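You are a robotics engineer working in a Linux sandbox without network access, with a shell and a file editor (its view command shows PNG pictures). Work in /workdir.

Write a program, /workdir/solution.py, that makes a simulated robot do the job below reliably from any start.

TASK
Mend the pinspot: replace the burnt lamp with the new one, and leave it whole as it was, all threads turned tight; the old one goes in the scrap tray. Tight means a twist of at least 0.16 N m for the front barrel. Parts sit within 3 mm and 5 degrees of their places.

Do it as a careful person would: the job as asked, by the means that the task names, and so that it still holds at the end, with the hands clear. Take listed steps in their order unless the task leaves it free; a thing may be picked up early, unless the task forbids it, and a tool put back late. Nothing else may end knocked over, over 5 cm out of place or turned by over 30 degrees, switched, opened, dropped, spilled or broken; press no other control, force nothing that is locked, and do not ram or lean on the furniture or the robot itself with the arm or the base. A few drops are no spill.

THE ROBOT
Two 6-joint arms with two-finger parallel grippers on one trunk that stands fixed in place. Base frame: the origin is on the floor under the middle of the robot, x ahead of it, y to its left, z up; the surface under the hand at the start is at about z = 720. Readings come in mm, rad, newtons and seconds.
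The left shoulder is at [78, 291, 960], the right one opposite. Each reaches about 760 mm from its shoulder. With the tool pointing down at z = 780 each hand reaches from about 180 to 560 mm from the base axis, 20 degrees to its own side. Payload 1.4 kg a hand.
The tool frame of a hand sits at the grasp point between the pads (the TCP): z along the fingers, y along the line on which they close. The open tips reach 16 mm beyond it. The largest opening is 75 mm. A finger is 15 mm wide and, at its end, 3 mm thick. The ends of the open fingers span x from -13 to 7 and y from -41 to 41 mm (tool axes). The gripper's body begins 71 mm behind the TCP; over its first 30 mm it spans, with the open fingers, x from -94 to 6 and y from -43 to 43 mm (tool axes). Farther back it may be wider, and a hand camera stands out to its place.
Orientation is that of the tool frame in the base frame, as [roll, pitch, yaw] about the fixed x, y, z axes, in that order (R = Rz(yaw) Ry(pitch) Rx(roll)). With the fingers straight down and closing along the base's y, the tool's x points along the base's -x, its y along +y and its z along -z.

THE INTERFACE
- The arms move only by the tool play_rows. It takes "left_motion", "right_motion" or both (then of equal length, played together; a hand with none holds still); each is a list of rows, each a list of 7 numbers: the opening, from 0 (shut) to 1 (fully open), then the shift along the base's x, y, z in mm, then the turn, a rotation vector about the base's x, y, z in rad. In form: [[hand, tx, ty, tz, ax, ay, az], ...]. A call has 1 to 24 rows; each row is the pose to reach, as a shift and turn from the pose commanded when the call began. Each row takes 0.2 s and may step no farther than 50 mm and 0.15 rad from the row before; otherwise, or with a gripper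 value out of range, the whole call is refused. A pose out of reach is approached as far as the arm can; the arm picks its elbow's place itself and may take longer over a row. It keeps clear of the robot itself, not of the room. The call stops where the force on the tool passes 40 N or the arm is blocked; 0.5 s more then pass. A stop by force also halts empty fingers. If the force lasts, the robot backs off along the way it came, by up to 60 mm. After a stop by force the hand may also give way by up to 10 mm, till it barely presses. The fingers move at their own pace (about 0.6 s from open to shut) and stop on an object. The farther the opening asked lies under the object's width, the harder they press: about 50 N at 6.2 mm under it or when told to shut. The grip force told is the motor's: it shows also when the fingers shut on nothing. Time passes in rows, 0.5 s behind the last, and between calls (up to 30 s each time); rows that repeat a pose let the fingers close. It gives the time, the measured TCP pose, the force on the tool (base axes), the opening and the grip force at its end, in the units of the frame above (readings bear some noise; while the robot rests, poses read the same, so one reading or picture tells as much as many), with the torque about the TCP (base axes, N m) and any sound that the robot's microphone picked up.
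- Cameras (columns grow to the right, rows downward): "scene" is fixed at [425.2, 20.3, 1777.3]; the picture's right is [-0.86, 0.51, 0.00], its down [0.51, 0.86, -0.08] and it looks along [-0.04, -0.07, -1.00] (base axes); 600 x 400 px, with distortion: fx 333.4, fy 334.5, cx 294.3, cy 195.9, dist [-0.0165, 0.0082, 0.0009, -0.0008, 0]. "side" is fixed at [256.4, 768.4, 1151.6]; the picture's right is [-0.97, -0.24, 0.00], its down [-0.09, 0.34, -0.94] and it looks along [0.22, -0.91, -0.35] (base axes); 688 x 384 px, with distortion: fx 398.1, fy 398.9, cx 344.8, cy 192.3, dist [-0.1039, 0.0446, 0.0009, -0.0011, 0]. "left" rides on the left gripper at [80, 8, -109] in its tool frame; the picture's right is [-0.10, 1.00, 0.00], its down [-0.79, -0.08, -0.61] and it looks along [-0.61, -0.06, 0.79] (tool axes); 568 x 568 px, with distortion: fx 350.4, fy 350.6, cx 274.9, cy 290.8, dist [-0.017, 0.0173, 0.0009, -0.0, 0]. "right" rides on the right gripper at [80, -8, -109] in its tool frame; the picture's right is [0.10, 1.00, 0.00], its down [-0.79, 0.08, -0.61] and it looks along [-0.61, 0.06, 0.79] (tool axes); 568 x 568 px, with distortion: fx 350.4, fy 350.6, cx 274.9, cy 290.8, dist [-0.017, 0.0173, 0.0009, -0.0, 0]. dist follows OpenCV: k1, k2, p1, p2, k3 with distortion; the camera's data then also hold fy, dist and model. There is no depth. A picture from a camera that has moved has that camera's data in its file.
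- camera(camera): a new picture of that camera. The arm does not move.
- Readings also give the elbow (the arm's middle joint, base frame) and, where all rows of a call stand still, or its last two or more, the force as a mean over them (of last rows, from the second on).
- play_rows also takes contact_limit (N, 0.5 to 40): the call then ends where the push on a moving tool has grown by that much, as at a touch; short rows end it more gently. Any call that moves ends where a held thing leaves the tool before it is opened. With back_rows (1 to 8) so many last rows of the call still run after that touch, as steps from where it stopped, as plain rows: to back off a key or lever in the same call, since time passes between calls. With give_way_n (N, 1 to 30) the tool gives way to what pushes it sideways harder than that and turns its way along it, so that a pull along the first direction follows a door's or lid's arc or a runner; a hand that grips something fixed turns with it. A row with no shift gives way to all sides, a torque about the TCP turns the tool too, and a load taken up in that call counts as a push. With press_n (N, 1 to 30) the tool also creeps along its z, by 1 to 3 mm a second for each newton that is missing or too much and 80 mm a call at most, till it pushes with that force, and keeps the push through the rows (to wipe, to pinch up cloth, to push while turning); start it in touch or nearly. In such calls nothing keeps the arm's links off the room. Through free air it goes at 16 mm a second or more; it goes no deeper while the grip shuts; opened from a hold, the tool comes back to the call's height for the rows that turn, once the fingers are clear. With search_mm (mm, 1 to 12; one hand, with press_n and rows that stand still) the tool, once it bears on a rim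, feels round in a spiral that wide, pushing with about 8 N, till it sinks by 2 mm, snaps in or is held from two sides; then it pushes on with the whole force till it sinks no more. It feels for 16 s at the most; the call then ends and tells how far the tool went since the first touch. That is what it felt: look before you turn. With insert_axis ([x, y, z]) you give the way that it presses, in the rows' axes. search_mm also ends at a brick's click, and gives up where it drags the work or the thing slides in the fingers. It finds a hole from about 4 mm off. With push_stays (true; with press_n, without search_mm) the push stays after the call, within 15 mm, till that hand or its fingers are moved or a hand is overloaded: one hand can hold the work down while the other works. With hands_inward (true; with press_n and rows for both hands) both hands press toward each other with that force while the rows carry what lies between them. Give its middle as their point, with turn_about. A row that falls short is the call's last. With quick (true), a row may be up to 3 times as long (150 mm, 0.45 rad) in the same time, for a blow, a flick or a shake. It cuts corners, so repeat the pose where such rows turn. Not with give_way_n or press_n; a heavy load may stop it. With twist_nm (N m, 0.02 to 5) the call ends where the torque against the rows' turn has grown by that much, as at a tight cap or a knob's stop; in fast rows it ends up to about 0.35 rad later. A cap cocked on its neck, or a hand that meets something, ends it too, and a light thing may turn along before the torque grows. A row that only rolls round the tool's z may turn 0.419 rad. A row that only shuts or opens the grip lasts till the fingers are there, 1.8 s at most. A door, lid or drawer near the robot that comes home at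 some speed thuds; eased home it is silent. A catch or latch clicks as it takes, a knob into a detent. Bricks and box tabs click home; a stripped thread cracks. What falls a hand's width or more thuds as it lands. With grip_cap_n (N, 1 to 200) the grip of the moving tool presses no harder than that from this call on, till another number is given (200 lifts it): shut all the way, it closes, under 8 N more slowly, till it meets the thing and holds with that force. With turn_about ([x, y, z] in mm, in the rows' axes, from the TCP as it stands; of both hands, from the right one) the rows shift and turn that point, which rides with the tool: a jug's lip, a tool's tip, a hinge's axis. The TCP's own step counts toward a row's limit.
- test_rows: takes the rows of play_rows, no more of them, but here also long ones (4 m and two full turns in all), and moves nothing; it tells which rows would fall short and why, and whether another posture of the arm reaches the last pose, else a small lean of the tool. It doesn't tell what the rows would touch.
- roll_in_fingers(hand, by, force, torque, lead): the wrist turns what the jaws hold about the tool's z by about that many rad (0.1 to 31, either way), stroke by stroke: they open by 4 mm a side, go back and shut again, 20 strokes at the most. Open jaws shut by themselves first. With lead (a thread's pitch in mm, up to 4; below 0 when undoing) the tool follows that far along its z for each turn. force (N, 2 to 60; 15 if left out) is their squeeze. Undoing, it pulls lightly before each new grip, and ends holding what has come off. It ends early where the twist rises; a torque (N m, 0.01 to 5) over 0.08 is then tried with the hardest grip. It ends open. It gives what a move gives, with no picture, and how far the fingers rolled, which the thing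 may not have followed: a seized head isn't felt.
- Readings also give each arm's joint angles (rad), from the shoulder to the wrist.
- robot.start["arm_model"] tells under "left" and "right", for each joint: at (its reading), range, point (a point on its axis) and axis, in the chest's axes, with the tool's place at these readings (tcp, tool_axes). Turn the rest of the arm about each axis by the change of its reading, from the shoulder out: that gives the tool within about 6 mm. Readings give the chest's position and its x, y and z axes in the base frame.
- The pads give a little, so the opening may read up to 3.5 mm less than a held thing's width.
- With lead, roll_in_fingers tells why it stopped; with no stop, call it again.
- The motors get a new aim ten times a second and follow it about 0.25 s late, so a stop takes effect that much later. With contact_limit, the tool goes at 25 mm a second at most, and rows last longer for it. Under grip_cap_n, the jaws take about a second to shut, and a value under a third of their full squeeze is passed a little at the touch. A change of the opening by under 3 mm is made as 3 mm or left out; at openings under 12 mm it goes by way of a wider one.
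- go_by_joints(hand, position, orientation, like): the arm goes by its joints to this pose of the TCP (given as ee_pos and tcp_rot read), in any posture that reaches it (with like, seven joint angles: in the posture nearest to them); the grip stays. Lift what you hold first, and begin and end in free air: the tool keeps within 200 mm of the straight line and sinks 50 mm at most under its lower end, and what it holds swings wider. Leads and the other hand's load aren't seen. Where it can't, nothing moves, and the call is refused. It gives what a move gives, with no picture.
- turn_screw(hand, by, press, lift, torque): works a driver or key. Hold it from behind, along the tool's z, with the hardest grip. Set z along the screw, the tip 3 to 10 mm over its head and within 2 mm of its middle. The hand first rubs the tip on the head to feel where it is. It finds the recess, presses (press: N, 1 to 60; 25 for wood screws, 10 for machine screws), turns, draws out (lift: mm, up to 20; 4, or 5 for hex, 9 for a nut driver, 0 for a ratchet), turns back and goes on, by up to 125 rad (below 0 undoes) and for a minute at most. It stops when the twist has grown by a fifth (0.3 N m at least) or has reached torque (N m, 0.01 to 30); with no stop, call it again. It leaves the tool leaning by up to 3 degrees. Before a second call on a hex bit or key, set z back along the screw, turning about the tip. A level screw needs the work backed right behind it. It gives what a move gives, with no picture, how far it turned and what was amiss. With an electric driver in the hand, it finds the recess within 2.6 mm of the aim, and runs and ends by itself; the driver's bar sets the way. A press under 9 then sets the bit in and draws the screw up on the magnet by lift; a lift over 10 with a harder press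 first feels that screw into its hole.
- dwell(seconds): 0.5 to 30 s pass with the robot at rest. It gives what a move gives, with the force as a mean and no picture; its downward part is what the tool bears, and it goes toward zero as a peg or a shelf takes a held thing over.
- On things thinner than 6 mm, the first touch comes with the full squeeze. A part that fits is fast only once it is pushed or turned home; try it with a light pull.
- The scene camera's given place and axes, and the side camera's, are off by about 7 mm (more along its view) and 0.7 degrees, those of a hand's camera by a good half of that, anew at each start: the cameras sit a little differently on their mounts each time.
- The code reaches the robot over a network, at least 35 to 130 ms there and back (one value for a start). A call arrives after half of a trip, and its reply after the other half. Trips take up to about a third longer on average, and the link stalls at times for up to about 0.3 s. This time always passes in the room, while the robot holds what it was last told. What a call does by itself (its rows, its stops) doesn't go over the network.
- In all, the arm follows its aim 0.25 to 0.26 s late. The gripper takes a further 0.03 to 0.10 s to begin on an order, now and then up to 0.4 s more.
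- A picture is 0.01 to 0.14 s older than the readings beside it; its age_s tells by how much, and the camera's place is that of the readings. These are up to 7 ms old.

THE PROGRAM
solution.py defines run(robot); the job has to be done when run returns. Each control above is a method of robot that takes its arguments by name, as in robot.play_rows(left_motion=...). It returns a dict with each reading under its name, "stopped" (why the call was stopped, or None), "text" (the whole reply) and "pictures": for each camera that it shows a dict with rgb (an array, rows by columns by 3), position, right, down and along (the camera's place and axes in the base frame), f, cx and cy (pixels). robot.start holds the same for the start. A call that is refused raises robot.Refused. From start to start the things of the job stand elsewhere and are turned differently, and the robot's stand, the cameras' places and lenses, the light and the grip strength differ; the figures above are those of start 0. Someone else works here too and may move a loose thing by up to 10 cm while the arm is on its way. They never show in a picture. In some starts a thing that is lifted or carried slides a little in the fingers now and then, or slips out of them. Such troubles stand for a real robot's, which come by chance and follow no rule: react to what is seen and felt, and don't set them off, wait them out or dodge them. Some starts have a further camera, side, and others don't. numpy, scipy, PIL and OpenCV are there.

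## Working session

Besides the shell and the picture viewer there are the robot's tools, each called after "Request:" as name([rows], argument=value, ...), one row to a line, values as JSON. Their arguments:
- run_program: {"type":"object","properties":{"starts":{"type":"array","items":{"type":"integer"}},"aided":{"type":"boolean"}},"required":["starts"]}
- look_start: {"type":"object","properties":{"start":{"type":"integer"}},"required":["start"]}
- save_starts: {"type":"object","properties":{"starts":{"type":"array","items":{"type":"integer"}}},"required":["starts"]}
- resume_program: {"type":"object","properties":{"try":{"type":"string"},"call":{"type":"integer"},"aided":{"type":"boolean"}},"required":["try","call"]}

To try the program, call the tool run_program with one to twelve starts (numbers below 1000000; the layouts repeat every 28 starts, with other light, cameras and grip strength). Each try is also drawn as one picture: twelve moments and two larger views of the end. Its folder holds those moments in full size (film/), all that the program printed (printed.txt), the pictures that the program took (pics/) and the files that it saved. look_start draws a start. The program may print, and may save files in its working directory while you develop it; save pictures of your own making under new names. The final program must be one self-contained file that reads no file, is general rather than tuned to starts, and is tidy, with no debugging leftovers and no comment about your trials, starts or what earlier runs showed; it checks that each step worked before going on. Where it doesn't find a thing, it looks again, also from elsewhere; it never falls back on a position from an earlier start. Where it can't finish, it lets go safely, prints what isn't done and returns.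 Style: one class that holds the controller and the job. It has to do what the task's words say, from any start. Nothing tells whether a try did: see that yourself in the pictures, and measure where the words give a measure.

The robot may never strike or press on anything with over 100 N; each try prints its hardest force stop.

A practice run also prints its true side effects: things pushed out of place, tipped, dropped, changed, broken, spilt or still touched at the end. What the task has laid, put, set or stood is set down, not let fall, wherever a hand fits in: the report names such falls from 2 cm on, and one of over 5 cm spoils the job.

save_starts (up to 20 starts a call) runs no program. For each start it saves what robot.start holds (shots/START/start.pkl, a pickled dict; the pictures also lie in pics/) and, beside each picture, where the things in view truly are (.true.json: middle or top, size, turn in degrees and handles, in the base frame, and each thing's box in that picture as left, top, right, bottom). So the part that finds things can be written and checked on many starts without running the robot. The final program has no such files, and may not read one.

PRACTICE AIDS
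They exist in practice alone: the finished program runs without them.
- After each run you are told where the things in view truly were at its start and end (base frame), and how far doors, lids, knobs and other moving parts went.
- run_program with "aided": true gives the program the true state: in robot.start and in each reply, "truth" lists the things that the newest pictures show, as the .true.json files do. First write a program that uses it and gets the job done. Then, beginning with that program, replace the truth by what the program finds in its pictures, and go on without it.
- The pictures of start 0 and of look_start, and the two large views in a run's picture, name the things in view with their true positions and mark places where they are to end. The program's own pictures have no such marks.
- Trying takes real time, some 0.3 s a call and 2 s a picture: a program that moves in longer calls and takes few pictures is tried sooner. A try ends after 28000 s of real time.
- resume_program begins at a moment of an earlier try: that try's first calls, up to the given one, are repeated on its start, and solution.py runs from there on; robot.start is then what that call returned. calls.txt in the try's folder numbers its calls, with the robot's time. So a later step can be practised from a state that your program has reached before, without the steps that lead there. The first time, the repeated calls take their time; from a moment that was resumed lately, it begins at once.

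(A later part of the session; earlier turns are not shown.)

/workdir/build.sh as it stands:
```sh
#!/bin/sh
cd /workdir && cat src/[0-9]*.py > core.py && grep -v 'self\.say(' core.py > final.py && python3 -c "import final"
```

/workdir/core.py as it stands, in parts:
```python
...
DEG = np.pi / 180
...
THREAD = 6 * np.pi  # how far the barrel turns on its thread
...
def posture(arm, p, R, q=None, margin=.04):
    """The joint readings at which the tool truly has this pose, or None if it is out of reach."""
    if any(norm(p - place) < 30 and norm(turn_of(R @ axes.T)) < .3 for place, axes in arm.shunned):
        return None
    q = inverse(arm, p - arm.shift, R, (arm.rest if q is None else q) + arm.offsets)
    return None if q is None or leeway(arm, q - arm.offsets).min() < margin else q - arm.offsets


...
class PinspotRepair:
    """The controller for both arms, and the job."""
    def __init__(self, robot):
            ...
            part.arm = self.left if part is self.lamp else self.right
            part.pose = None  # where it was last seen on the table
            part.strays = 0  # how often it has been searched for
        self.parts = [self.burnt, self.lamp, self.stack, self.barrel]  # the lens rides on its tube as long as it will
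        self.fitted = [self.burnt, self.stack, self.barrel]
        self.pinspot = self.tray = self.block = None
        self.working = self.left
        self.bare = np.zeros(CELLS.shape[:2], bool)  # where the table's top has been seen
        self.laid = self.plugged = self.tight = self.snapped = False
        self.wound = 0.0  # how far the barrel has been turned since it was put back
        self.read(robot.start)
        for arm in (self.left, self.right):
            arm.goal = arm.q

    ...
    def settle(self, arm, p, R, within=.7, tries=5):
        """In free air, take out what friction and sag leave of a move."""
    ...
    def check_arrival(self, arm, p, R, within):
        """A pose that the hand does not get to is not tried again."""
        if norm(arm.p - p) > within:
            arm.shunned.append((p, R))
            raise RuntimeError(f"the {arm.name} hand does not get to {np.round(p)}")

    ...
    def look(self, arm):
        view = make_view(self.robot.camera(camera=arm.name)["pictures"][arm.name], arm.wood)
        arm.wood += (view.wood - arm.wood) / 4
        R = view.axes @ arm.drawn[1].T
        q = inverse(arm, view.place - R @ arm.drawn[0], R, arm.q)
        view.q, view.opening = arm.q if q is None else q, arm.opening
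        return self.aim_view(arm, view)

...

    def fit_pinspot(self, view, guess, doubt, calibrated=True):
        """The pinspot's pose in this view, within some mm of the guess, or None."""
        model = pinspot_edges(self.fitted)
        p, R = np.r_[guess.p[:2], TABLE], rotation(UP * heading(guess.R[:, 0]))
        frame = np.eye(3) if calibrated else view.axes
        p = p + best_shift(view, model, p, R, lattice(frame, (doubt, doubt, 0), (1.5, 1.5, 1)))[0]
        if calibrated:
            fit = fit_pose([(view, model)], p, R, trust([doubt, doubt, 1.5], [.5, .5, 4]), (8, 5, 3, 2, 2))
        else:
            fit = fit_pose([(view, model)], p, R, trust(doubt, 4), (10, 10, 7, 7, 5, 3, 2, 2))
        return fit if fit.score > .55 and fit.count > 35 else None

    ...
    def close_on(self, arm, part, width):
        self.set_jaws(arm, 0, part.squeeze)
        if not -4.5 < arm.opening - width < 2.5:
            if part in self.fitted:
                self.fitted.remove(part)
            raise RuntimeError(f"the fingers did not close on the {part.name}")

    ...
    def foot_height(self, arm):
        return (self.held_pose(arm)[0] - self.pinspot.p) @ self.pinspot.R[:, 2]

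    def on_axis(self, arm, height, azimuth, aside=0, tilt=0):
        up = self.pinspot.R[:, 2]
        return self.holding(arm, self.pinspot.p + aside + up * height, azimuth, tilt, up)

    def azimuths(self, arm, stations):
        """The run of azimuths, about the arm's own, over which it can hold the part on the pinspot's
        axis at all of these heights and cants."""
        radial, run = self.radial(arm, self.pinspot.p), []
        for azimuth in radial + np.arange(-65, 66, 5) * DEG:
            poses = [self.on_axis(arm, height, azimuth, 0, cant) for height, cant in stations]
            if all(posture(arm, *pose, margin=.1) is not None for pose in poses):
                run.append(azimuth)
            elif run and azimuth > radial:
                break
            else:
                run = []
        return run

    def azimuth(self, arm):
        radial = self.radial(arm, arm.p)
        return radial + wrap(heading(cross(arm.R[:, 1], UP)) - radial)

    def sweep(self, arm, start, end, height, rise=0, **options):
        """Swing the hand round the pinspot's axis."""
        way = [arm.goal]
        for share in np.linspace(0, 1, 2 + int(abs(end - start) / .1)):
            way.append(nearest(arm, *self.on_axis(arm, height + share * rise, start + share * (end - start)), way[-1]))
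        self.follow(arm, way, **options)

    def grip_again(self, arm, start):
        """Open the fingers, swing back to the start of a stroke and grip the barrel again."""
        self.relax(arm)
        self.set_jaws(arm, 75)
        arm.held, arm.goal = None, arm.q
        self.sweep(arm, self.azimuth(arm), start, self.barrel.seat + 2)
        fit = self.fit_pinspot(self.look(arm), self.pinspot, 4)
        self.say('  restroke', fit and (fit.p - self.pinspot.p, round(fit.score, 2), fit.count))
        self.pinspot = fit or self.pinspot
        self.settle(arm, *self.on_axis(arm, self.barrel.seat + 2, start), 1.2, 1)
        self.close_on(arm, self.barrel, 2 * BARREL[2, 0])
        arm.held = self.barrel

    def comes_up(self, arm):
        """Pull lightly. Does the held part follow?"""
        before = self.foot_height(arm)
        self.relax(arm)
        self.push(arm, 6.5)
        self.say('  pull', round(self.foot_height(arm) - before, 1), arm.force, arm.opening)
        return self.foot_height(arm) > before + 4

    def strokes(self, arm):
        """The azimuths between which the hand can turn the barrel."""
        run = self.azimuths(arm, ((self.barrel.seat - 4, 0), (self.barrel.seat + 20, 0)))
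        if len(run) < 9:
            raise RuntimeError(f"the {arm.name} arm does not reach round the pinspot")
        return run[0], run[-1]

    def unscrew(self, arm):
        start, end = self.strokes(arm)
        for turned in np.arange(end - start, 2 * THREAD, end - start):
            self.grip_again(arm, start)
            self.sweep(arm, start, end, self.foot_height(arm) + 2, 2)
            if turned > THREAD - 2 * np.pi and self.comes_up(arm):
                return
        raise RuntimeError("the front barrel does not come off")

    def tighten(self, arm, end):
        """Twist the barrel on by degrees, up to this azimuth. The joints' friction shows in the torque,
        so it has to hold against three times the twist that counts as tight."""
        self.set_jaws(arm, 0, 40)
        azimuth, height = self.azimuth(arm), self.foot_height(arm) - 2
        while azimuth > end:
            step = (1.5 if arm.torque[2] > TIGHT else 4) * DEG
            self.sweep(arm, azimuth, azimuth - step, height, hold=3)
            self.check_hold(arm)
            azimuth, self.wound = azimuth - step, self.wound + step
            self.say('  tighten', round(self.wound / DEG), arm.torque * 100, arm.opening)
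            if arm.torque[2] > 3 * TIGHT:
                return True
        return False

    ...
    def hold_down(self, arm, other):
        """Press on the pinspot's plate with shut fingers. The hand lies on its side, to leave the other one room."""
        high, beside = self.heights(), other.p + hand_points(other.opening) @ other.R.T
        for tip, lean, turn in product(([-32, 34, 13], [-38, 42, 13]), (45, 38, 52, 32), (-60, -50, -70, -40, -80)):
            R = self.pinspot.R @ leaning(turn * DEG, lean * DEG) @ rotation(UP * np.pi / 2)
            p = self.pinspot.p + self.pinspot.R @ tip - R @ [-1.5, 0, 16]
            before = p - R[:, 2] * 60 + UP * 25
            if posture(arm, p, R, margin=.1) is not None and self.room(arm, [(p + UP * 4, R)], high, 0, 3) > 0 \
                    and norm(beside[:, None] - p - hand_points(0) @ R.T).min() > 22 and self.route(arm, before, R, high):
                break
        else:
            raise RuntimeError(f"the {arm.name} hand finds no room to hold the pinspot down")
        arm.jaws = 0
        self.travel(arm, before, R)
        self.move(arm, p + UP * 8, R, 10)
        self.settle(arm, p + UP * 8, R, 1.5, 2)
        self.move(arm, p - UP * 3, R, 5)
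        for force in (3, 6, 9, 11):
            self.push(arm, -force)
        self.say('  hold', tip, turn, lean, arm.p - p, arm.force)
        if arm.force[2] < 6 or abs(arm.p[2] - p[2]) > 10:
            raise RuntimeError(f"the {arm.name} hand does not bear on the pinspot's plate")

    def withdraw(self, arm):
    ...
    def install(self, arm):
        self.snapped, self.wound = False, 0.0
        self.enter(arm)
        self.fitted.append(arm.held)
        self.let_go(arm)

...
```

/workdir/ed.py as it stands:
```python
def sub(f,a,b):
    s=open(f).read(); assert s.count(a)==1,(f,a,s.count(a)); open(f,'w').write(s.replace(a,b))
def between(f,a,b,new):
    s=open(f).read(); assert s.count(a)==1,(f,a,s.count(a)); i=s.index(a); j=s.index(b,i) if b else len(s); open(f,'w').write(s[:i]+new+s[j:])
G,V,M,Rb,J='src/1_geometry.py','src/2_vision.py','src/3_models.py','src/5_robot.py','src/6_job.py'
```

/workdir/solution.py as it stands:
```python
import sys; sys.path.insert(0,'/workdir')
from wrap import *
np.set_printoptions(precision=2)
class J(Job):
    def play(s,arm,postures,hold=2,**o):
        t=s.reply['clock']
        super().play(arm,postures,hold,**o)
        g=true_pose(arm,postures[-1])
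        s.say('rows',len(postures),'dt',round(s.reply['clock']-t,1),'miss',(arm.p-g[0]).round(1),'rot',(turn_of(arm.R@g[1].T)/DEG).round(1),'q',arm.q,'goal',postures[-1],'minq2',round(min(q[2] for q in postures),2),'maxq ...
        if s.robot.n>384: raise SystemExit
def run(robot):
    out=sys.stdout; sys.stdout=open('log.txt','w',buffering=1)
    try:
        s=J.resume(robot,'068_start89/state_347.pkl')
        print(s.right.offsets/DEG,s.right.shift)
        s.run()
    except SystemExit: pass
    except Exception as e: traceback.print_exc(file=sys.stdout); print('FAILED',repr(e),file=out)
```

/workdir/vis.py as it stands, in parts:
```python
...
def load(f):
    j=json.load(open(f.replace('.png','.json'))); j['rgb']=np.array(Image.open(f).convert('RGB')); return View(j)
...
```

View /workdir/v/a.png

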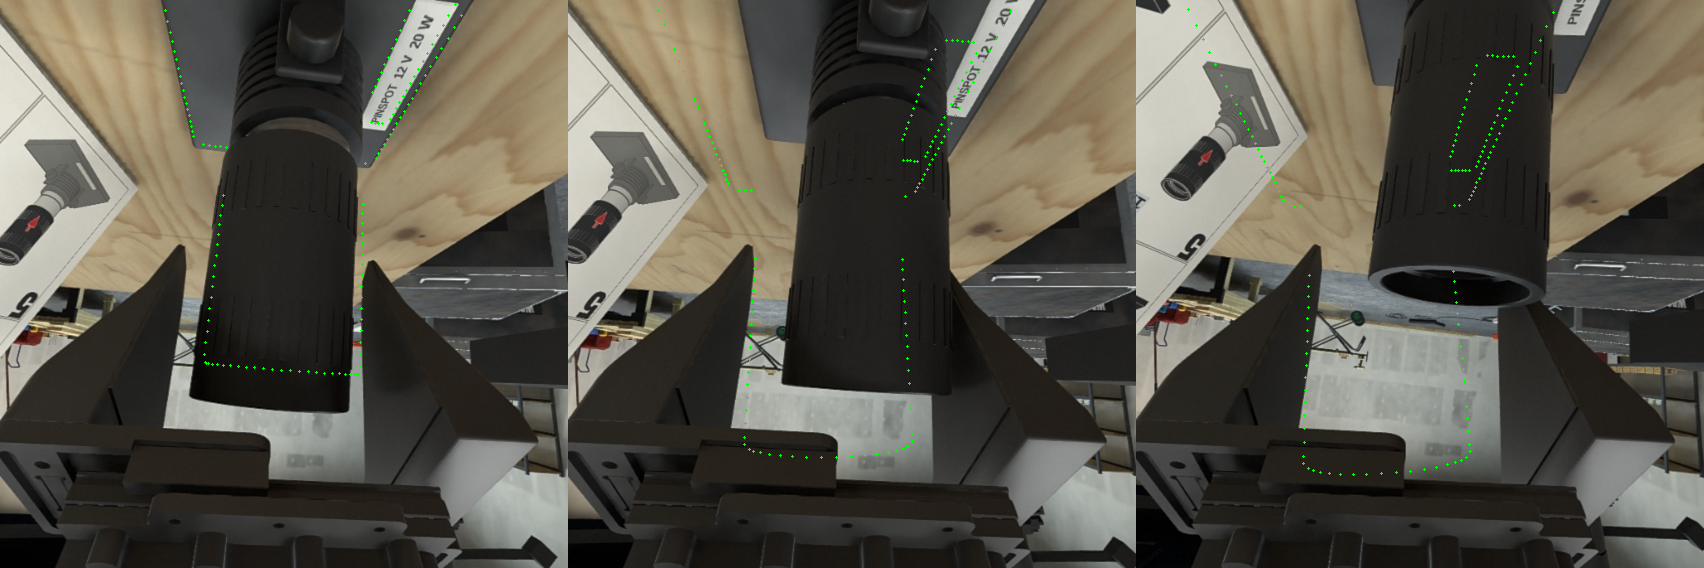

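```bash
cd /workdir && python3 - <<'E'
from ed import *
between(J,'    def azimuths(self','    def azimuth(self','''    def azimuths(self, arm, stations):
        """The run of azimuths, about the arm's own, over which it can hold the part on the pinspot's axis
        at all of these heights and cants. It keeps as far within the arm's reach as a wide run allows."""
        radial = self.radial(arm, self.pinspot.p)
        for margin in (.35, .2, .1):
            run = []
            for azimuth in radial + np.arange(-65, 66, 5) * DEG:
                poses = [self.on_axis(arm, height, azimuth, 0, cant) for height, cant in stations]
                if all(posture(arm, *pose, margin=margin) is not None for pose in poses):
                    run.append(azimuth)
                elif run and azimuth > radial:
                    break
                else:
                    run = []
            if len(run) > 10:
                break
        return run

''')
between(J,'''        fit = self.fit_pinspot(self.look(arm), self.pinspot, 4)''','''        self.close_on(arm, self.barrel''','''        fit = self.fit_pinspot(self.look(arm), self.pinspot, 4, least=.45)
        self.say('  restroke', fit and (fit.p - self.pinspot.p, round(fit.score, 2), fit.count))
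        if not fit:
            raise RuntimeError("the pinspot is not where it was")
        self.pinspot = fit
        p, R = self.on_axis(arm, self.barrel.seat + 2, start)
        self.settle(arm, p, R, 1.2, 1)
        self.check_arrival(arm, p, R, 12)
''')
between(J,'    def unscrew(self','    def tighten(self','''    def unscrew(self, arm):
        """Turn the barrel back, and from the last turn of its thread on try after each stroke whether it is free."""
        start, end = self.strokes(arm)
        while self.wound > 2 * np.pi or not self.comes_up(arm):
            if self.wound < -THREAD:
                raise RuntimeError("the front barrel does not come off")
            self.grip_again(arm, start)
            self.sweep(arm, start, end, self.foot_height(arm) + 2, 2)
            self.wound -= end - start
        self.wound = 0.0

''')
sub(J,'''        self.snapped, self.wound = False, 0.0
''','''        self.snapped = False
''')
sub(Rb,'''        self.wound = 0.0  # how far the barrel has been turned since it was put back
''','''        self.wound = THREAD  # how far the barrel is turned onto its thread, by the count of the strokes
''')
sub(J,'''        if arm.force[2] < 6 or abs(arm.p[2] - p[2]) > 10:
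''','''        if arm.force[2] < 6 or abs(arm.p[2] - p[2]) > 10:
            arm.shunned.append((p, R))
''')
import subprocess
print(subprocess.run("grep -n 'def fit_pinspot' -A12 src/*.py",shell=True,capture_output=True,text=True).stdout)
sub(Rb,'def fit_pinspot(self, view, guess, doubt, calibrated=True):','def fit_pinspot(self, view, guess, doubt, calibrated=True, least=.55):')
sub(Rb,'fit.score > .55 and fit.count > 35','fit.score > least and fit.count > 35')
E
./build.sh; cat > t77.py <<'E'
import pickle,glob,re,sys,numpy as np
from core import *
for r in sorted(sum([glob.glob(f'runs/{k}_*') for k in sys.argv[1:]],[])):
    ns=[int(m.group(1)) for l in open(r+'/log.txt') if (m:=re.match(r'\[(\d+) .*restroke',l))]
    st=pickle.load(open(sorted(glob.glob(r+'/state_*.pkl'),key=lambda f:int(f.split('_')[-1][:-4]))[-1],'rb'))[1]
    s=PinspotRepair.__new__(PinspotRepair); s.__dict__.update(st); arm=s.right; out=[]
    for n in (ns[0],ns[-1]):
        d=pickle.load(open(f'{r}/views/{n:03d}.pkl','rb')); arm.grasp=d['grasp']; s.pinspot=d['pinspot']
        a,b=s.strokes(arm); qs=[posture(arm,*s.on_axis(arm,62,x)) for x in(a,b)]
        run=s.azimuths(arm,((60,0),(138+47,0)))
        out.append(f'{np.degrees(b-a):.0f} q2 {qs[0][2]:.2f} {qs[1][2]:.2f} lift {len(run)}')
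    print(r[-2:],s.pinspot.p[:2].round(),out)
E
python3 t77.py 056 060 068
```

```text
src/5_robot.py:301:    def fit_pinspot(self, view, guess, doubt, calibrated=True):
src/5_robot.py-302-        """The pinspot's pose in this view, within some mm of the guess, or None."""
src/5_robot.py-303-        model = pinspot_edges(self.fitted)
src/5_robot.py-304-        p, R = np.r_[guess.p[:2], TABLE], rotation(UP * heading(guess.R[:, 0]))
src/5_robot.py-305-        frame = np.eye(3) if calibrated else view.axes
src/5_robot.py-306-        p = p + best_shift(view, model, p, R, lattice(frame, (doubt, doubt, 0), (1.5, 1.5, 1)))[0]
src/5_robot.py-307-        if calibrated:
src/5_robot.py-308-            fit = fit_pose([(view, model)], p, R, trust([doubt, doubt, 1.5], [.5, .5, 4]), (8, 5, 3, 2, 2))
src/5_robot.py-309-        else:
src/5_robot.py-310-            fit = fit_pose([(view, model)], p, R, trust(doubt, 4), (10, 10, 7, 7, 5, 3, 2, 2))
src/5_robot.py-311-        return fit if fit.score > .55 and fit.count > 35 else None
src/5_robot.py-312-
src/5_robot.py-313-    def search_pinspot(self, view):

43 [516.  -2.] ['110 q2 0.84 0.86 lift 13', '110 q2 0.85 0.87 lift 13']
44 [431. -27.] ['130 q2 1.21 1.19 lift 14', '130 q2 1.25 1.23 lift 17']
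45 [506.  24.] ['100 q2 0.84 0.88 lift 11', '105 q2 0.91 0.87 lift 12']
46 [506.  29.] ['90 q2 0.90 0.89 lift 9', '100 q2 0.86 0.86 lift 11']
47 [ 495. -127.] ['130 q2 1.15 1.15 lift 16', '130 q2 1.18 1.17 lift 12']
48 [459.  77.] ['100 q2 0.88 0.88 lift 11', '105 q2 0.85 0.92 lift 11']
49 [495.  20.] ['90 q2 0.85 0.84 lift 7', '90 q2 0.87 0.86 lift 9']
50 [451.  26.] ['130 q2 1.02 1.04 lift 15', '130 q2 1.04 1.06 lift 11']
51 [520.  32.] ['100 q2 0.87 0.90 lift 13', '100 q2 0.90 0.93 lift 11']
52 [396.  75.] ['120 q2 1.02 1.02 lift 13', '130 q2 0.99 0.99 lift 13']
53 [407. 124.] ['100 q2 0.88 0.90 lift 11', '105 q2 0.91 0.84 lift 12']
54 [439.  25.] ['120 q2 1.02 1.00 lift 11', '125 q2 1.00 1.03 lift 13']
55 [486.  17.] ['90 q2 0.87 0.84 lift 7', '95 q2 0.86 0.91 lift 11']
56 [417.  18.] ['130 q2 1.19 1.19 lift 11', '130 q2 1.23 1.24 lift 13']
57 [457. -20.] ['130 q2 1.17 1.19 lift 13', '130 q2 1.20 1.23 lift 14']
58 [448. -22.] ['130 q2 1.20 1.19 lift 13', '130 q2 1.25 1.24 lift 15']
59 [447. -24.] ['130 q2 1.19 1.17 lift 12', '130 q2 1.22 1.20 lift 14']
60 [355.  29.] ['130 q2 1.44 1.42 lift 19', '130 q2 1.47 1.44 lift 20']
61 [508.  29.] ['95 q2 0.87 0.92 lift 13', '95 q2 0.86 0.92 lift 12']
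62 [503. -67.] ['120 q2 1.08 1.07 lift 13', '130 q2 1.06 1.06 lift 14']
63 [519.  18.] ['90 q2 0.89 0.90 lift 9', '100 q2 0.84 0.86 lift 11']
64 [438.  30.] ['110 q2 0.99 0.98 lift 11', '120 q2 1.00 0.98 lift 13']
65 [348.  12.] ['130 q2 1.44 1.42 lift 18', '130 q2 1.55 1.53 lift 22']
66 [407.  23.] ['130 q2 1.18 1.17 lift 11', '130 q2 1.22 1.20 lift 13']
79 [521.  31.] ['100 q2 0.89 0.91 lift 11', '80 q2 0.83 0.84 lift 0']
80 [377.  45.] ['120 q2 1.01 1.02 lift 11', '130 q2 1.32 1.33 lift 18']
81 [405. 125.] ['105 q2 0.90 0.84 lift 11', '110 q2 0.86 0.88 lift 13']
82 [435.  22.] ['120 q2 1.02 1.00 lift 11', '125 q2 1.00 1.04 lift 13']
83 [487.  17.] ['90 q2 0.88 0.85 lift 8', '95 q2 0.84 0.89 lift 10']
84 [420.  19.] ['130 q2 1.20 1.21 lift 13', '130 q2 1.23 1.23 lift 13']
85 [456. -22.] ['130 q2 1.17 1.19 lift 13', '130 q2 1.24 1.26 lift 16']
86 [449. -22.] ['130 q2 1.21 1.19 lift 13', '130 q2 1.25 1.23 lift 15']
87 [450. -21.] ['130 q2 1.19 1.17 lift 12', '130 q2 1.21 1.19 lift 13']
88 [355.  27.] ['130 q2 1.43 1.41 lift 18', '130 q2 1.46 1.44 lift 20']
89 [507.  29.] ['95 q2 0.88 0.93 lift 13', '90 q2 0.89 0.83 lift 11']
90 [501. -69.] ['120 q2 1.07 1.06 lift 11', '125 q2 1.05 1.08 lift 13']
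```

```bash
cd /workdir; ls; wc -l src/*; cat res.sh; cat drv.py; cat build.sh
```

```text
__pycache__
build.sh
cal0.pkl
cal3.pkl
calib.pkl
chk.sh
core.py
dev.py
drops.txt
drv.py
drv2.py
dv.py
e1.py
e2.py
e3.py
e4.py
e5.py
e6.py
ed.py
fallback_043.py
fallback_056.py
fallback_061.py
final.py
fing.pkl
fit.py
kin.py
mont.py
mount.pkl
pics
prof.py
res.sh
runs
sfm.py
shots
solution.py
src
src_ctx3
src_ctx4
src_ctx5
src_ctx6
src_ctx7
src_ctx8
start0
summ.py
t1.py
t10.py
t11.py
t12.py
t13.py
t14.py
t15.py
t16.py
t17.py
t18.py
t19.py
t2.py
t20.py
t21.py
t22.py
t22b.py
t23.py
t24.py
t25.py
t26.py
t27.py
t28.py
t29.py
t3.py
t30.py
t31.py
t32.py
t33.py
t34.py
t35.py
t36.py
t37.py
t38.py
t4.py
t40.py
t41.py
t42.py
t43.py
t44.py
t45.py
t46.py
t47.py
t48.py
t49.py
t5.py
t50.py
t51.py
t52.py
t53.py
t54.py
t55.py
t56.py
t57.py
t58.py
t59.py
t6.py
t60.py
t61.py
t62.py
t63.py
t64.py
t65.py
t66.py
t67.py
t68.py
t69.py
t7.py
t70.py
t71.py
t72.py
t73.py
t74.py
t75.py
t76.py
t77.py
t8.py
t9.py
tq.py
v
v0.pkl
vis.py
wrap.py
  128 src/1_geometry.py
  195 src/2_vision.py
  267 src/3_models.py
  376 src/5_robot.py
  758 src/6_job.py
 1724 total
#!/bin/sh
# res.sh RUN CALL 'stop condition' ['prelude']
cat > /workdir/solution.py <<EOT
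import sys; sys.path.insert(0,'/workdir')
from wrap import *
class J(Job):
    def advance(s):
        return super().advance() and not ($3)
def run(robot):
    out=sys.stdout; sys.stdout=open('log.txt','w',buffering=1)
    try:
        s=J.resume(robot,'$1/state_$2.pkl')
        $4
        s.run()
    except Exception as e: traceback.print_exc(file=sys.stdout); print('FAILED',repr(e),file=out)
EOT
import sys; sys.path.insert(0,'/workdir')
from wrap import *
def run(robot):
    out=sys.stdout; sys.stdout=open('log.txt','w',buffering=1)
    try: Job(Spy(robot)).run()
    except Exception as e: traceback.print_exc(file=sys.stdout); print('FAILED',repr(e),file=out)
    for l in open('log.txt'):
        if l.startswith(('The pin','Not done')): print(l.strip(),file=out)
#!/bin/sh
cd /workdir && cat src/[0-9]*.py > core.py && grep -v 'self\.say(' core.py > final.py && python3 -c "import final"
```

```bash
cd /workdir; cat src/6_job.py
```

```text
    # ------------------------------------------------------------ keeping track of things

    def lost(self):
        return [part for part in self.parts if not (part.pose or part in self.fitted + [self.left.held, self.right.held])]

    def part_lens_from_tube(self):
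        self.parts[2:3] = self.tube, self.lens

    def held_pose(self, arm, tool=None):
        p, R = tool or (arm.p, arm.R)
        return p + R @ arm.grasp.p, R @ arm.grasp.R

    def past_load(self, arm, view):
        """The view, less what the held part hides."""
        return masked(view, round_pieces(arm.held.profile, *self.held_pose(arm))) if arm.held else view

    def sight_pinspot(self, arm, view):
        view = self.past_load(arm, view)
        fit = self.fit_pinspot(view, self.pinspot, 6) or self.search_pinspot(view)
        if not fit:
            raise RuntimeError("the pinspot is not where it was")
        self.pinspot = fit

    def sight_seated(self, view, part, doubt=1, height=3):
        """Fit a part that sits on the pinspot; its rise is how far it stands proud of its seat."""
        p, R = self.seat_of(part)
        model = round_edges(part.profile, 17 if part.profile is LAMP else 0)
        shift = best_shift(view, model, p, R, lattice(R, (2 * doubt, 2 * doubt, 2 * height), (1, 1, 1)))[0]
        fit = fit_pose([(view, model)], p + shift, R, trust([doubt, doubt, height], .5, R), (5, 3, 2, 2), (p, R))
        fit.rise = (fit.p - p) @ R[:, 2]
        return fit

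    def side_view(self, arm):
        """The other camera's view past this hand, shifted so that both cameras agree on where the socket is."""
        view = masked(self.look(self.other(arm)), [arm.p + hull @ arm.R.T for hull in fingers(arm.opening) + [PALM]])
        fit = self.fit_pinspot(self.past_load(arm, view), self.pinspot, 6)
        if not fit:
            return None
        self.say('  side', round(fit.score, 2), fit.count, fit.p - self.pinspot.p)
        view.place = view.place + self.pinspot.p - fit.p + (self.pinspot.R - fit.R)[:, 2] * SOCKET_TOP
        return view

    def fit_held(self, part, foot, axes, views, sunk=0):
        """Fit a part in the fingers: it may have slid between the pads and swung about them."""
        (p, R), model, fits = views[0].tool, round_edges(part.profile, sunk), []
        for swung in (None, 0, 8, -8, 16, -16, 26, -26):
            turn = rotation(R[:, 1] * (swung or 0) * DEG)
            start, along = p + turn @ (foot - p), turn @ axes[:, 2]
            if swung is not None:
                slides = lattice(np.c_[along, R[:, 1], cross(along, R[:, 1])], (32, 0, 12), (1, 1, 1))
                start = start + best_shift(views[0], model, start, turn @ axes, slides)[0]
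            fits.append(fit_pose([(view, model) for view in views if view], start, turn @ axes, trust([8, .7, 8], [.8, 8, .8], R)))
        return max(fits, key=lambda fit: fit.score + .05 * (fit is fits[0]))

    def sight_grasp(self, arm, view, side=None, sunk=0):
        """See how the part truly sits in the fingers. Returns whether it is seen."""
        self.check_hold(arm)
        (p, R), (foot, axes) = view.tool, self.held_pose(arm, view.tool)
        fit, tips = self.fit_held(arm.held, foot, axes, (view, side), sunk), p + R[:, 2] * 3 - axes[:, 2] * 12
        if arm.held is self.stack and colour_share(view, self.lens, tips, axes) > .3:  # the lens has come down to the fingertips
            fit = self.fit_held(self.stack, tips - axes[:, 2] * 48.6, axes, [view])
            below = masked(view, coloured_pieces(self.stack, fit.p, fit.R))
            tube = fit_pose([(below, round_edges(STACK))], fit.p, fit.R, trust(.5, .5), [2])
            self.say('  lens', round(colour_share(view, self.stack, fit.p, fit.R), 2), 'tube', round(tube.score, 2), tube.count)
            if tube.score < .3 or colour_share(view, self.stack, fit.p, fit.R) < .3:
                lens = self.fit_held(self.lens, tips, axes, [view])
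                self.part_lens_from_tube()
                arm.held, arm.grasp = self.lens, Record(p=(lens.p - p) @ R, R=R.T @ lens.R)
                raise RuntimeError("the lens tube slipped out from under the lens")
        if fit.score > .35:
            arm.regrip |= abs((fit.p - foot) @ axes[:, 2]) > 16
            arm.grasp = Record(p=(fit.p - p) @ R, R=R.T @ fit.R)
        self.say('  grasp', round(fit.score, 2), arm.grasp.p, arm.grasp.R[:, 2] / DEG, 'SLID' * bool(norm(fit.p - foot) > 9))
        return fit.score > .35

    def sight_loose(self, view, part, guess=None, afresh=False):
        """Find a part on the table: where it is guessed to be, or near there, or anywhere in the view."""
        high, fits = self.heights(part), []
        known = shadow(view, self.things(part), 4) & (view.colours == DARK)
        view = Record(**{**vars(view), "colours": np.where(known, UNSEEN, view.colours)})
        where = cv2.dilate(np.uint8(self.bare), disc(21)) * (high < (15 if part.strays > 1 else 10))
        if self.tray and part is not self.lamp:
            where |= self.in_tray(CELLS) & (high < 10)
        if guess:
            shift = best_shift(view, round_edges(part.profile), guess.p, guess.R, lattice(np.eye(3), (6, 6, 0), (1, 1, 1)))[0]
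            fits = [fit_resting(view, part, p, guess.R, self.pinspot) for p in (guess.p + shift, guess.p)]
            fits = [fit for fit in fits if fit.merit > 1.05 and fit.count > 40]
            where = where * (norm(CELLS - guess.p[:2]) < (40 if fits else 140))
        if afresh or not fits:
            fits += find_round(view, part, where, self.pinspot)
        fit = max(fits, key=lambda fit: fit.merit, default=None)
        if fit and part is self.barrel and part.strays and abs(fit.R[2, 2]) > .9:
            middle = middle_of(part, fit)
            fit.p, fit.R = resting_pose(part, middle - UP * 46, 0, 0 if shows_ledge(view, middle) else np.pi)
        self.say('  loose', part.name, fit and (middle_of(part, fit), fit.R[:, 2], round(fit.score, 2), round(fit.merit, 2)))
        return fit

    def in_tray(self, places):
        return (abs((places[..., :2] - self.tray.p[:2]) @ self.tray.R[:2, :2]) < [68, 48]).all(-1)

    def scrapped(self):
        return bool(self.laid and self.burnt.pose and self.tray and self.in_tray(middle_of(self.burnt, self.burnt.pose)))

    def sight_tray(self, view):
        for guess in find_rectangles(from_above(view, TABLE + 28), RED, (75, 55), 1):
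            corners = guess.p + lattice(guess.R, (70, 50, 0), (70, 50, 1)) + UP * 18
            if guess.score > .6 and pick(~view.blind, project(view, corners), False).sum() > 6:
                self.tray = guess
                return True
        return False

    def is_seated(self, arm, part):
        """Has the part fallen back into its place on the pinspot?"""
        view = self.review_pinspot(arm)
        fit = self.sight_seated(view, part)
        self.say('  fell back?', round(fit.score, 2), fit.count, round(fit.rise, 1), round(colour_share(view, part, fit.p, fit.R), 2))
        return fit.score > .45 and colour_share(view, part, fit.p, fit.R) > .5

    def search(self, arm, part):
        """Look for a part on the pinspot and all over the table, until two views from different sides agree."""
        part.strays += 1
        if self.entry() < part.seat + part.profile[-1, 1] and self.is_seated(arm, part):
            self.fitted.append(part)
            return
        for view in self.survey(arm):
            self.chart(view)
            guess = self.sight_loose(view, part)
            for turn in (0, .7, -.7) if guess else ():
                place = middle_of(part, guess)
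                view = self.look_at(arm, place, 240, self.radial(arm, place) + turn * arm.side, (5, 20, 35))
                fit = view and self.sight_loose(view, part, guess, True)
                if fit and fit.merit > 1.25 - .1 * part.strays and norm(middle_of(part, fit) - place) < 14:
                    self.chart(view)
                    self.block = find_block(view) or self.block
                    part.pose = fit
                    return
                guess = fit or guess
        if part is self.stack:
            self.part_lens_from_tube()
        else:
            part.arm = self.other(arm)
            raise RuntimeError(f"the {part.name} is nowhere in sight")

    # ------------------------------------------------------------ taking and laying

    def grips(self, arm, part, p, R):
        """Ways to take a part so that it can be held upright, best first: tool axes, height on the part and opening."""
        width, top = 2 * part.profile[:, 0].max(), R[:, 2]
        if top[2] < -.9:
            return []
        if top[2] < .9:
            return [(leaning(heading(top), lean * DEG - part.tilts[1]), part.waist, min(width + room, 75))
                    for room in (18, 11) for lean in (48, 54, 60)]
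        pressing = part is self.lamp and part in self.fitted  # a steep hand is the stiffest
        over = self.pinspot.p + UP * (part.waist + (part.seat if pressing else part.lift))
        leans = [lean * DEG for lean in ((10, 16, 22, 28, 34) if pressing else part.leans)
                 if posture(arm, over, leaning(self.radial(arm, over), lean * DEG), margin=.2) is not None]
        turns = (20, 35, 0, 50, -20) if part is self.burnt else (0, 20, -20, 40, -40, 60, -60)
        return [(leaning(self.radial(arm, p) + turn * DEG, lean), part.waist, min(width + 24, 75)) for lean in leans for turn in turns]

    def rough_grips(self, arm, part, p, R):
        """Ways to take a part only to lay it down better."""
        top = R[:, 2]
        if abs(top[2]) > .9:
            axes = [leaning(self.radial(arm, p) + turn * DEG, lean * DEG)
                    for lean in ((25, 10, 40) if top[2] > 0 else (46, 38, -40, 25, 10)) for turn in FORWARD + SIDEWAYS]
        else:
            axes = [rotation(top * bank * DEG) @ leaning(heading(top) + turn, lean * DEG)
                    for bank in (0, 14, -14, 26, -26, 38, -38) for lean in (0, 15, -15, 30, 42) for turn in (0, np.pi)]
        heights = (part.waist, 10, 4) if part.profile is LAMP else (part.waist, 10)
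        return [(tool, height, min(girth(part.profile, height) + room, 75)) for room in (18, 11) for height in heights for tool in axes]

    def plan_grip(self, arm, part, p, R, grips, margin=3):
        """The first of the grips that is within reach and leaves the hand room."""
        high, floor = self.heights(part), np.clip(round_hull(part.profile, p, R)[:, 2].min() - TABLE, -3, 0)
        for axes, height, opening in grips:
            place = p + R[:, 2] * height - axes @ [-2, 0, part.bite]
            shallow = max(0, floor + 3 - self.room(arm, [(place, axes)], None, opening, loaded=False)) / -axes[2, 2]
            place = place - axes[:, 2] * shallow
            poses = [(place - axes[:, 2] * back, axes) for back in (0, 15, 30, 60)]
            if shallow < max(12 - part.bite, 4) and self.room(arm, poses, high, opening, margin, False) > floor + 1 \
                    and all(posture(arm, *pose, margin=.06) is not None for pose in (poses[0], poses[-1], (place + UP * 30, axes))):
                return Record(p=place, R=axes, before=poses[-1][0], opening=opening, width=girth(part.profile, height))
        return None

    def close_on(self, arm, part, width):
        self.set_jaws(arm, 0, part.squeeze)
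        if not -4.5 < arm.opening - width < 2.5:
            if part in self.fitted:
                self.fitted.remove(part)
            raise RuntimeError(f"the fingers did not close on the {part.name}")

    def take(self, arm, part):
        """Go to a part on the pinspot or on the table, look at it once more, and grip it."""
        seen = False
        for _ in range(6):
            p, R = self.seat_of(part) if part in self.fitted else (part.pose.p, part.pose.R)
            grip = self.plan_grip(arm, part, p, R, self.grips(arm, part, p, R))
            arm.regrip = not grip or R[2, 2] < .9 and part is not self.lamp
            if not grip and part not in self.fitted:
                rough = self.rough_grips(arm, part, p, R)
                grip = self.plan_grip(arm, part, p, R, rough) or self.plan_grip(arm, part, p, R, rough, 0)
            if not grip:
                part.arm = self.other(arm)
                raise RuntimeError(f"the {arm.name} hand finds no way to grip the {part.name}")
            if seen and norm(grip.before - arm.p) < 25 and norm(turn_of(grip.R @ arm.R.T)) < .25:
                break
            arm.jaws = 1.0
            self.travel(arm, grip.before, grip.R)
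            view, seen = self.look(arm), True
            if part in self.fitted:
                self.sight_pinspot(arm, view)
            else:
                self.block = find_block(view) or self.block
                part.pose = self.sight_loose(view, part, part.pose)
                if not part.pose:
                    raise RuntimeError(f"the {part.name} is not where it was")
        else:
            raise RuntimeError(f"the {part.name} does not keep its place")
        arm.goal, arm.jaws = arm.q, grip.opening / 75
        self.move(arm, grip.p - grip.R[:, 2] * 35, grip.R, 12)
        self.settle(arm, grip.p - grip.R[:, 2] * 35, grip.R, 1.5)
        self.move(arm, grip.p, grip.R, 8)
        self.settle(arm, grip.p, grip.R, 1, 2)
        self.say('  at grip', arm.p - grip.p)
        if part not in self.fitted:
            self.check_arrival(arm, grip.p, grip.R, 10)
        self.close_on(arm, part, grip.width)
        axes = arm.R.T @ R
        axes = swing(axes[:, 2], unit(axes[:, 2] * [1, 0, 1])) @ axes
        arm.held, arm.grasp = part, Record(p=(p - arm.p) @ arm.R * [1, 0, 1], R=axes)

    def upright_lean(self, arm):
        """The lean of the tool at which the held part stands upright."""
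        return np.arctan2(-arm.grasp.R[0, 2], -arm.grasp.R[2, 2])

    def holding(self, arm, p, azimuth, tilt=0, up=UP):
        """The tool's pose that has the held part's foot at p and its top tilted toward the azimuth."""
        R = leaning(azimuth, self.upright_lean(arm) - tilt)
        R = swing(R @ arm.grasp.R[:, 2], up * np.cos(tilt) + level(azimuth) * np.sin(tilt)) @ R
        return p - R @ arm.grasp.p, R

    def let_go(self, arm):
        """Open the fingers and draw them back."""
        self.relax(arm)
        self.set_jaws(arm, min(arm.opening + 18, 75))
        arm.held, arm.goal, arm.regrip = None, arm.q, False
        self.move(arm, arm.p - arm.R[:, 2] * 35 + UP * 25, pace=12)

    def free_spots(self, arm):
        """Places on the arm's side of the pinspot with bare table round them, best first."""
        free = self.bare & (self.heights() == 0) & (CELLS[..., 0] > 235)
        room = cv2.distanceTransform(free.astype(np.uint8), cv2.DIST_L2, 5) * CELL
        aside, ahead = (CELLS[..., 1] - self.pinspot.p[1]) * arm.side, norm(CELLS - arm.base[:2])
        merit = np.minimum(room, 85) - .1 * norm(CELLS - self.pinspot.p[:2]) - .15 * abs(ahead - 400) + .3 * np.minimum(aside - 60, 0)
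< truncated lines 257-460 >
...fore + 8 or not self.push(arm, force):
                break
            self.say('  unplug', force, round(self.foot_height(arm) - before, 1), arm.force, arm.opening)
            self.check_hold(arm)
        if self.foot_height(arm) < before + 8 or arm.force[2] < -10:
            self.relax(arm)
            raise RuntimeError("the burnt lamp does not come out")
        self.withdraw(self.left)

    def plug_in(self, arm):
        """Press the lamp home until it snaps in. If that is not heard, try it with a light pull."""
        self.take(arm, self.lamp)
        for force in np.arange(6, 30, 2.5):
            if self.snapped or not self.push(arm, -force):
                break
            self.say('  plug', force, round(self.foot_height(arm), 1), arm.force, arm.opening, self.snapped)
        if not self.snapped and self.comes_up(arm):
            self.lamp.arm = arm
            self.fitted.pop()
            raise RuntimeError("the new lamp does not snap in")
        self.plugged = True
        self.let_go(arm)

    def lift_off(self, arm):
        """Draw the held part straight up until its foot is seen to clear what stands on the pinspot."""
        clear = self.entry() + 22
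        run = self.azimuths(arm, ((arm.held.seat, 0), (clear + 25, 0))) or [self.radial(arm, self.pinspot.p)]
        start, height = self.azimuth(arm), self.foot_height(arm) + 4
        end = np.clip(start, run[0], run[-1])
        arm.goal = arm.q
        self.sweep(arm, start, end, height, 4)
        for _ in range(3):
            arm.goal = arm.q
            self.move(arm, *self.on_axis(arm, max(clear, self.foot_height(arm)) + 4, end), 8)
            self.sight_grasp(arm, self.look(arm))
            self.say('  lifted', round(self.foot_height(arm) - self.entry(), 1))
            if self.foot_height(arm) > clear - 6:
                return
        raise RuntimeError(f"the {arm.held.name} does not come clear")

    def entry(self):
        """The height of the pinspot as it stands."""
        return max([SOCKET_TOP] + [part.seat + part.profile[-1, 1] for part in self.fitted])

    def line_up(self, arm, doubt):
        """Look how the held part and the pinspot truly stand."""
        view = self.look(arm)
        if arm.held is self.lamp:  # its swing between the pads shows only from the side
            self.sight_pinspot(arm, view)
            seen = self.sight_grasp(arm, view, self.side_view(arm), self.entry() + 2 - self.foot_height(arm))
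        elif arm.held in (self.barrel, self.lens):  # they go by the top of what is there
            seen, below = self.sight_grasp(arm, view), self.stack if arm.held is self.barrel else self.tube
            fit = self.sight_seated(self.past_load(arm, view), below, doubt, doubt / 5)
            self.say('  below', round(fit.score, 2), round(fit.rise, 1))
            if fit.score < .45:
                raise RuntimeError(f"the {below.name} is not where it was")
            self.pinspot.p = fit.p - self.pinspot.R[:, 2] * below.seat
        else:
            seen = self.sight_grasp(arm, view)
            self.sight_pinspot(arm, view)
        if not seen or arm.regrip and self.foot_height(arm) > self.entry() - 4:
            raise RuntimeError(f"the {arm.held.name} no longer sits well in the fingers")
        self.say('  line up', self.held_pose(arm)[0] - self.pinspot.p, 'pin', round(self.pinspot.score, 2), self.pinspot.count, self.pinspot.p, self.pinspot.R[:2, 2] / DEG)

    def off_axis(self, arm, height=0):
        """The way from the pinspot's axis to the held part's foot, or to a point this far up the part."""
        p, R = self.held_pose(arm)
        way, up = p + R[:, 2] * height - self.pinspot.p, self.pinspot.R[:, 2]
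        return way - up * (way @ up)

    def is_down(self, arm):
        return self.foot_height(arm) < arm.held.seat + arm.held.proud and norm(self.off_axis(arm, arm.held.waist / 2)) < 7

    def is_home(self, arm):
        """Is the held part down in its place? The lamp may have snapped in, or swung in the fingers on its way."""
        if arm.held is not self.lamp or self.foot_height(arm) > self.entry() - 4:
            return self.is_down(arm)
        if not self.snapped:
            self.relax(arm)
            self.line_up(arm, 1)
        return self.snapped or self.is_down(arm) or not self.comes_up(arm)

    def lower(self, arm, height, azimuth, aside=0, cant=0, step=6):
        """Lower the held part's foot to this height by steps, keeping it on its line, until it bears on something."""
        aim = (self.held_pose(arm, true_pose(arm, arm.goal))[0] - self.pinspot.p) @ self.pinspot.R[:, 2]
        now, drift, waits = self.foot_height(arm), np.zeros(3), 0
        while now > height:
            waiting = 0 < now - self.entry() < 8 and norm(drift) > 1 and waits < 3
            before, aim, waits = now, aim - (1 if waiting else step), waits + waiting
            self.move(arm, *self.on_axis(arm, aim, azimuth, aside + arm.lead, cant), 4 + step / 4)
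            self.check_hold(arm)
            now = self.foot_height(arm)
            drift = self.off_axis(arm) - aside
            arm.lead = np.clip(arm.lead - .6 * drift, -5, 5)
            self.say('    lower', round(now - self.entry(), 1), 'lag', round(now - aim, 1), 'drift', (drift @ rotation(UP * azimuth))[:2], arm.force)
            if norm(drift) > 6 and now < self.entry() or before - now < 1.5 and (now - aim > 20 or arm.force[2] > 2 and now < self.entry() + 3):
                return False
        return True

    def enter(self, arm):
        """Lower the held part into its place. It starts canted, so that its rim guides it like a chamfer."""
        part, entry = arm.held, self.entry()
        runs = {sense: self.azimuths(arm, ((part.seat - 8, 0), (entry + 32, 0), (entry + 9, sense * part.cant * DEG))) for sense in (1, -1)}
        sense = max(runs, key=lambda sense: min(len(runs[sense]), 8))
        if not runs[sense]:
            raise RuntimeError(f"the {arm.name} arm does not reach the pinspot")
        azimuth, cant = runs[sense][len(runs[sense]) // 2], sense * part.cant * DEG
        self.travel(arm, *self.on_axis(arm, entry + 32, azimuth))
        if part is self.lamp:
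            self.look_at(self.other(arm), self.pinspot.p + UP * 85, 290, azimuth + arm.side * 80 * DEG, (35, 45, 25))
        self.line_up(arm, 5)
        for short, side in ((1, 0), (1.5, 0), (1.2, 1.2), (1.2, -1.2), (.5, 0), (2, 0)):
            arm.goal = arm.q
            self.move(arm, *self.on_axis(arm, entry + 18, azimuth), 8)
            self.line_up(arm, 1)
            across = cross(UP, level(azimuth)) * side
            aside = across - level(azimuth) * sense * short * part.short
            self.settle(arm, *self.on_axis(arm, entry + 15, azimuth, aside, cant), 1.5, 3)
            arm.goal, arm.lead = arm.q, np.zeros(3)
            if not self.lower(arm, entry - part.dip, azimuth, aside, cant, 5) and self.foot_height(arm) > entry - part.dip:
                self.zigzag(arm, level(azimuth) * sense * 4 - self.off_axis(arm))
                self.say('    zigzag', sense, round(self.foot_height(arm) - entry, 1), (self.off_axis(arm) @ rotation(UP * azimuth))[:2])
            if self.foot_height(arm) < entry - 1.5 and norm(self.off_axis(arm) - aside) < 6:
                self.lower(arm, entry - part.dip - 5, azimuth, across, cant / 2)
                if self.lower(arm, part.seat + part.proud + 12, azimuth, step=10):
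                    self.lower(arm, part.seat - 3, azimuth)
                if self.foot_height(arm) > part.seat + part.proud - 2:
                    self.rock(arm)
                    self.lower(arm, part.seat - 3, azimuth, step=4)
                if self.is_home(arm):
                    return
            self.relax(arm)
        raise RuntimeError(f"the {part.name} does not go into its place")

    # ------------------------------------------------------------ the job

    def prepare(self, arm):
        """Calibrate the arm and chart its half of the table."""
        self.calibrate_camera(arm)
        self.calibrate_joints(arm)
        for _, view in zip(range(4), self.survey(arm)):
            self.chart(view)
            self.sight_tray(view)
            self.block = find_block(view) or self.block
        arm.calibrated = True
        self.say(arm.name, 'ready', arm.offsets / DEG, self.pinspot.p)

    def remove(self, arm, part):
        self.take(arm, part)
        if part is self.barrel:
            self.unscrew(arm)
        elif part.profile is LAMP:
            self.unplug(arm)
        self.fitted.pop()
        self.lift_off(arm)

    def fetch(self, arm, part):
        """Take a part up from the table."""
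        self.take(arm, part)
        part.pose = None
        self.move(arm, arm.p + UP * 35, pace=10)
        self.check_hold(arm)

    def review_tray(self, arm):
        """Look where the scrap tray stands now. Returns the view."""
        near = (self.look_at(arm, self.tray.p, distance, self.radial(arm, self.tray.p), (5, 20, 35)) for distance in (300, 380) if self.tray)
        for view in chain(near, self.survey(arm)):
            if view and self.sight_tray(view):
                return view
        raise RuntimeError("the scrap tray is nowhere in sight")

    def scrap(self, arm):
        self.review_tray(arm)
        radial = self.radial(arm, self.tray.p)
        self.set_down(arm, [(self.tray.p + UP * 4 - level(radial + turn * DEG) * back, radial + turn * DEG, tilt)
                            for tilt in (LAMP_LIES, -LAMP_LIES, np.pi, 60 * DEG, 45 * DEG, 0)
                            for back in (0, 12) for turn in (0, 30, -30, 60, -60, 85, -85)])
        self.laid = True
        self.burnt.pose = self.sight_loose(self.review_tray(arm), self.burnt, self.burnt.pose) or self.burnt.pose
        self.say('  scrapped', self.burnt.pose and (self.burnt.pose.p, round(self.burnt.pose.merit, 2)), self.scrapped())

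    def install(self, arm):
        self.snapped = False
        self.enter(arm)
        self.fitted.append(arm.held)
        self.let_go(arm)

    def advance(self):
        """Do the next thing that the state of the work calls for. Returns False when all is done."""
        lost = self.lost()
        if not self.left.calibrated:
            self.prepare(self.use(self.left))
        elif lost and lost[0].arm.calibrated:
            self.search(self.use(lost[0].arm), lost[0])
        elif not self.right.calibrated:
            self.prepare(self.use(self.right))
        elif self.burnt in self.fitted:
            if self.right.held:
                self.park(self.use(self.right))
            else:
                self.remove(self.use(self.right), self.fitted[-1])
        elif not self.scrapped():
            if self.right.held:
                self.scrap(self.use(self.right))
            else:
                self.laid = True  # should it have fallen into the tray, one try at laying it down will do
                self.fetch(self.use(self.right), self.burnt)
        elif self.lamp in self.fitted and not self.plugged:
            self.plug_in(self.use(self.left if self.pinspot.p[1] > 0 else self.right))
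        elif self.barrel not in self.fitted:
            part = self.parts[1 + len(self.fitted)]
            arm = self.use(part.arm)
            if not arm.held:
                self.fetch(arm, part)
            elif arm.regrip or arm.held is not part:
                self.park(arm)
            else:
                self.install(arm)
        elif not self.tight:
            self.screw_on(self.use(self.right))
        else:
            self.retire(self.right)
            return False
        return True

    def review_pinspot(self, arm):
        """Look where the pinspot stands now. Returns the view."""
        for turn in (0, .6, -.6, None, 0, .6):
            if turn is None:
                self.pinspot = self.find_pinspot(arm)
                continue
            view = self.look_at(arm, self.pinspot.p + UP * 70, 250 + 40 * bool(arm.held), self.radial(arm, self.pinspot.p) + turn, (25, 40, 10))
            fit = view and (self.fit_pinspot(view, self.pinspot, 12) or self.search_pinspot(view))
            if fit:
                self.pinspot = self.fit_pinspot(view, fit, 6) or fit
                return view
        raise RuntimeError("the pinspot is nowhere in sight")

    def get_clear(self, arm):
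        """After a setback, bring the hand into the clear."""
        self.relax(arm)
        if arm.held and arm.opening > 10:
            arm.regrip = True
            near = norm(self.off_axis(arm)) < 25 and self.foot_height(arm) < self.entry() + 10
            if arm.held in self.fitted or near and (self.is_down(arm) or not self.comes_up(arm)):
                self.fitted += [arm.held] * (arm.held not in self.fitted)
                self.let_go(arm)
            elif near:
                self.lift_off(arm)
            return
        if arm.jaws == 0 and arm.opening > 3:
            self.set_jaws(arm, min(arm.opening + 18, 75))
        arm.held, arm.regrip = None, False
        if self.room(arm, [(arm.p, arm.R)], self.heights()) < 15:
            self.withdraw(arm)

    def recover(self):
        """Get both hands clear, and see how the pinspot stands."""
        for arm in (self.left, self.right):
            if not arm.retired:
                self.get_clear(arm)
        if self.working.calibrated and not self.lost():
            self.review_pinspot(self.use(self.working))

    def give_up(self):
        """Set down what is held, take the hands away, and tell what is left to do."""
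        for arm in (self.working, self.left, self.right):
            for step in (self.get_clear, self.park, self.get_clear, self.retire):
                try:
                    if arm.held or step != self.park:
                        step(arm)
                except Exception as trouble:
                    print(f"Setback: {trouble}.")
        tasks = {"taking the burnt lamp out": self.burnt not in self.fitted, "scrapping it": self.scrapped(),
                 "plugging the new lamp in": self.plugged, "putting tube and lens back": self.plugged and self.parts[-2] in self.fitted,
                 "screwing the front barrel on tight": self.tight}
        print("Not done: " + ", ".join(task for task, done in tasks.items() if not done) + ".")

    def run(self):
        setbacks, upset = 0, False
        for _ in range(80):
            try:
                if upset:
                    self.recover()
                upset = False
                if not self.advance():
                    print("The pinspot is mended.")
                    return
            except Exception as trouble:
                self.say('Traceback' * (type(trouble) is not RuntimeError) and __import__('traceback').format_exc())
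                print(f"Setback: {trouble}.")
                setbacks, upset = setbacks + 1, True
                if setbacks > 10:
                    break
        self.give_up()


def run(robot):
    PinspotRepair(robot).run()
```

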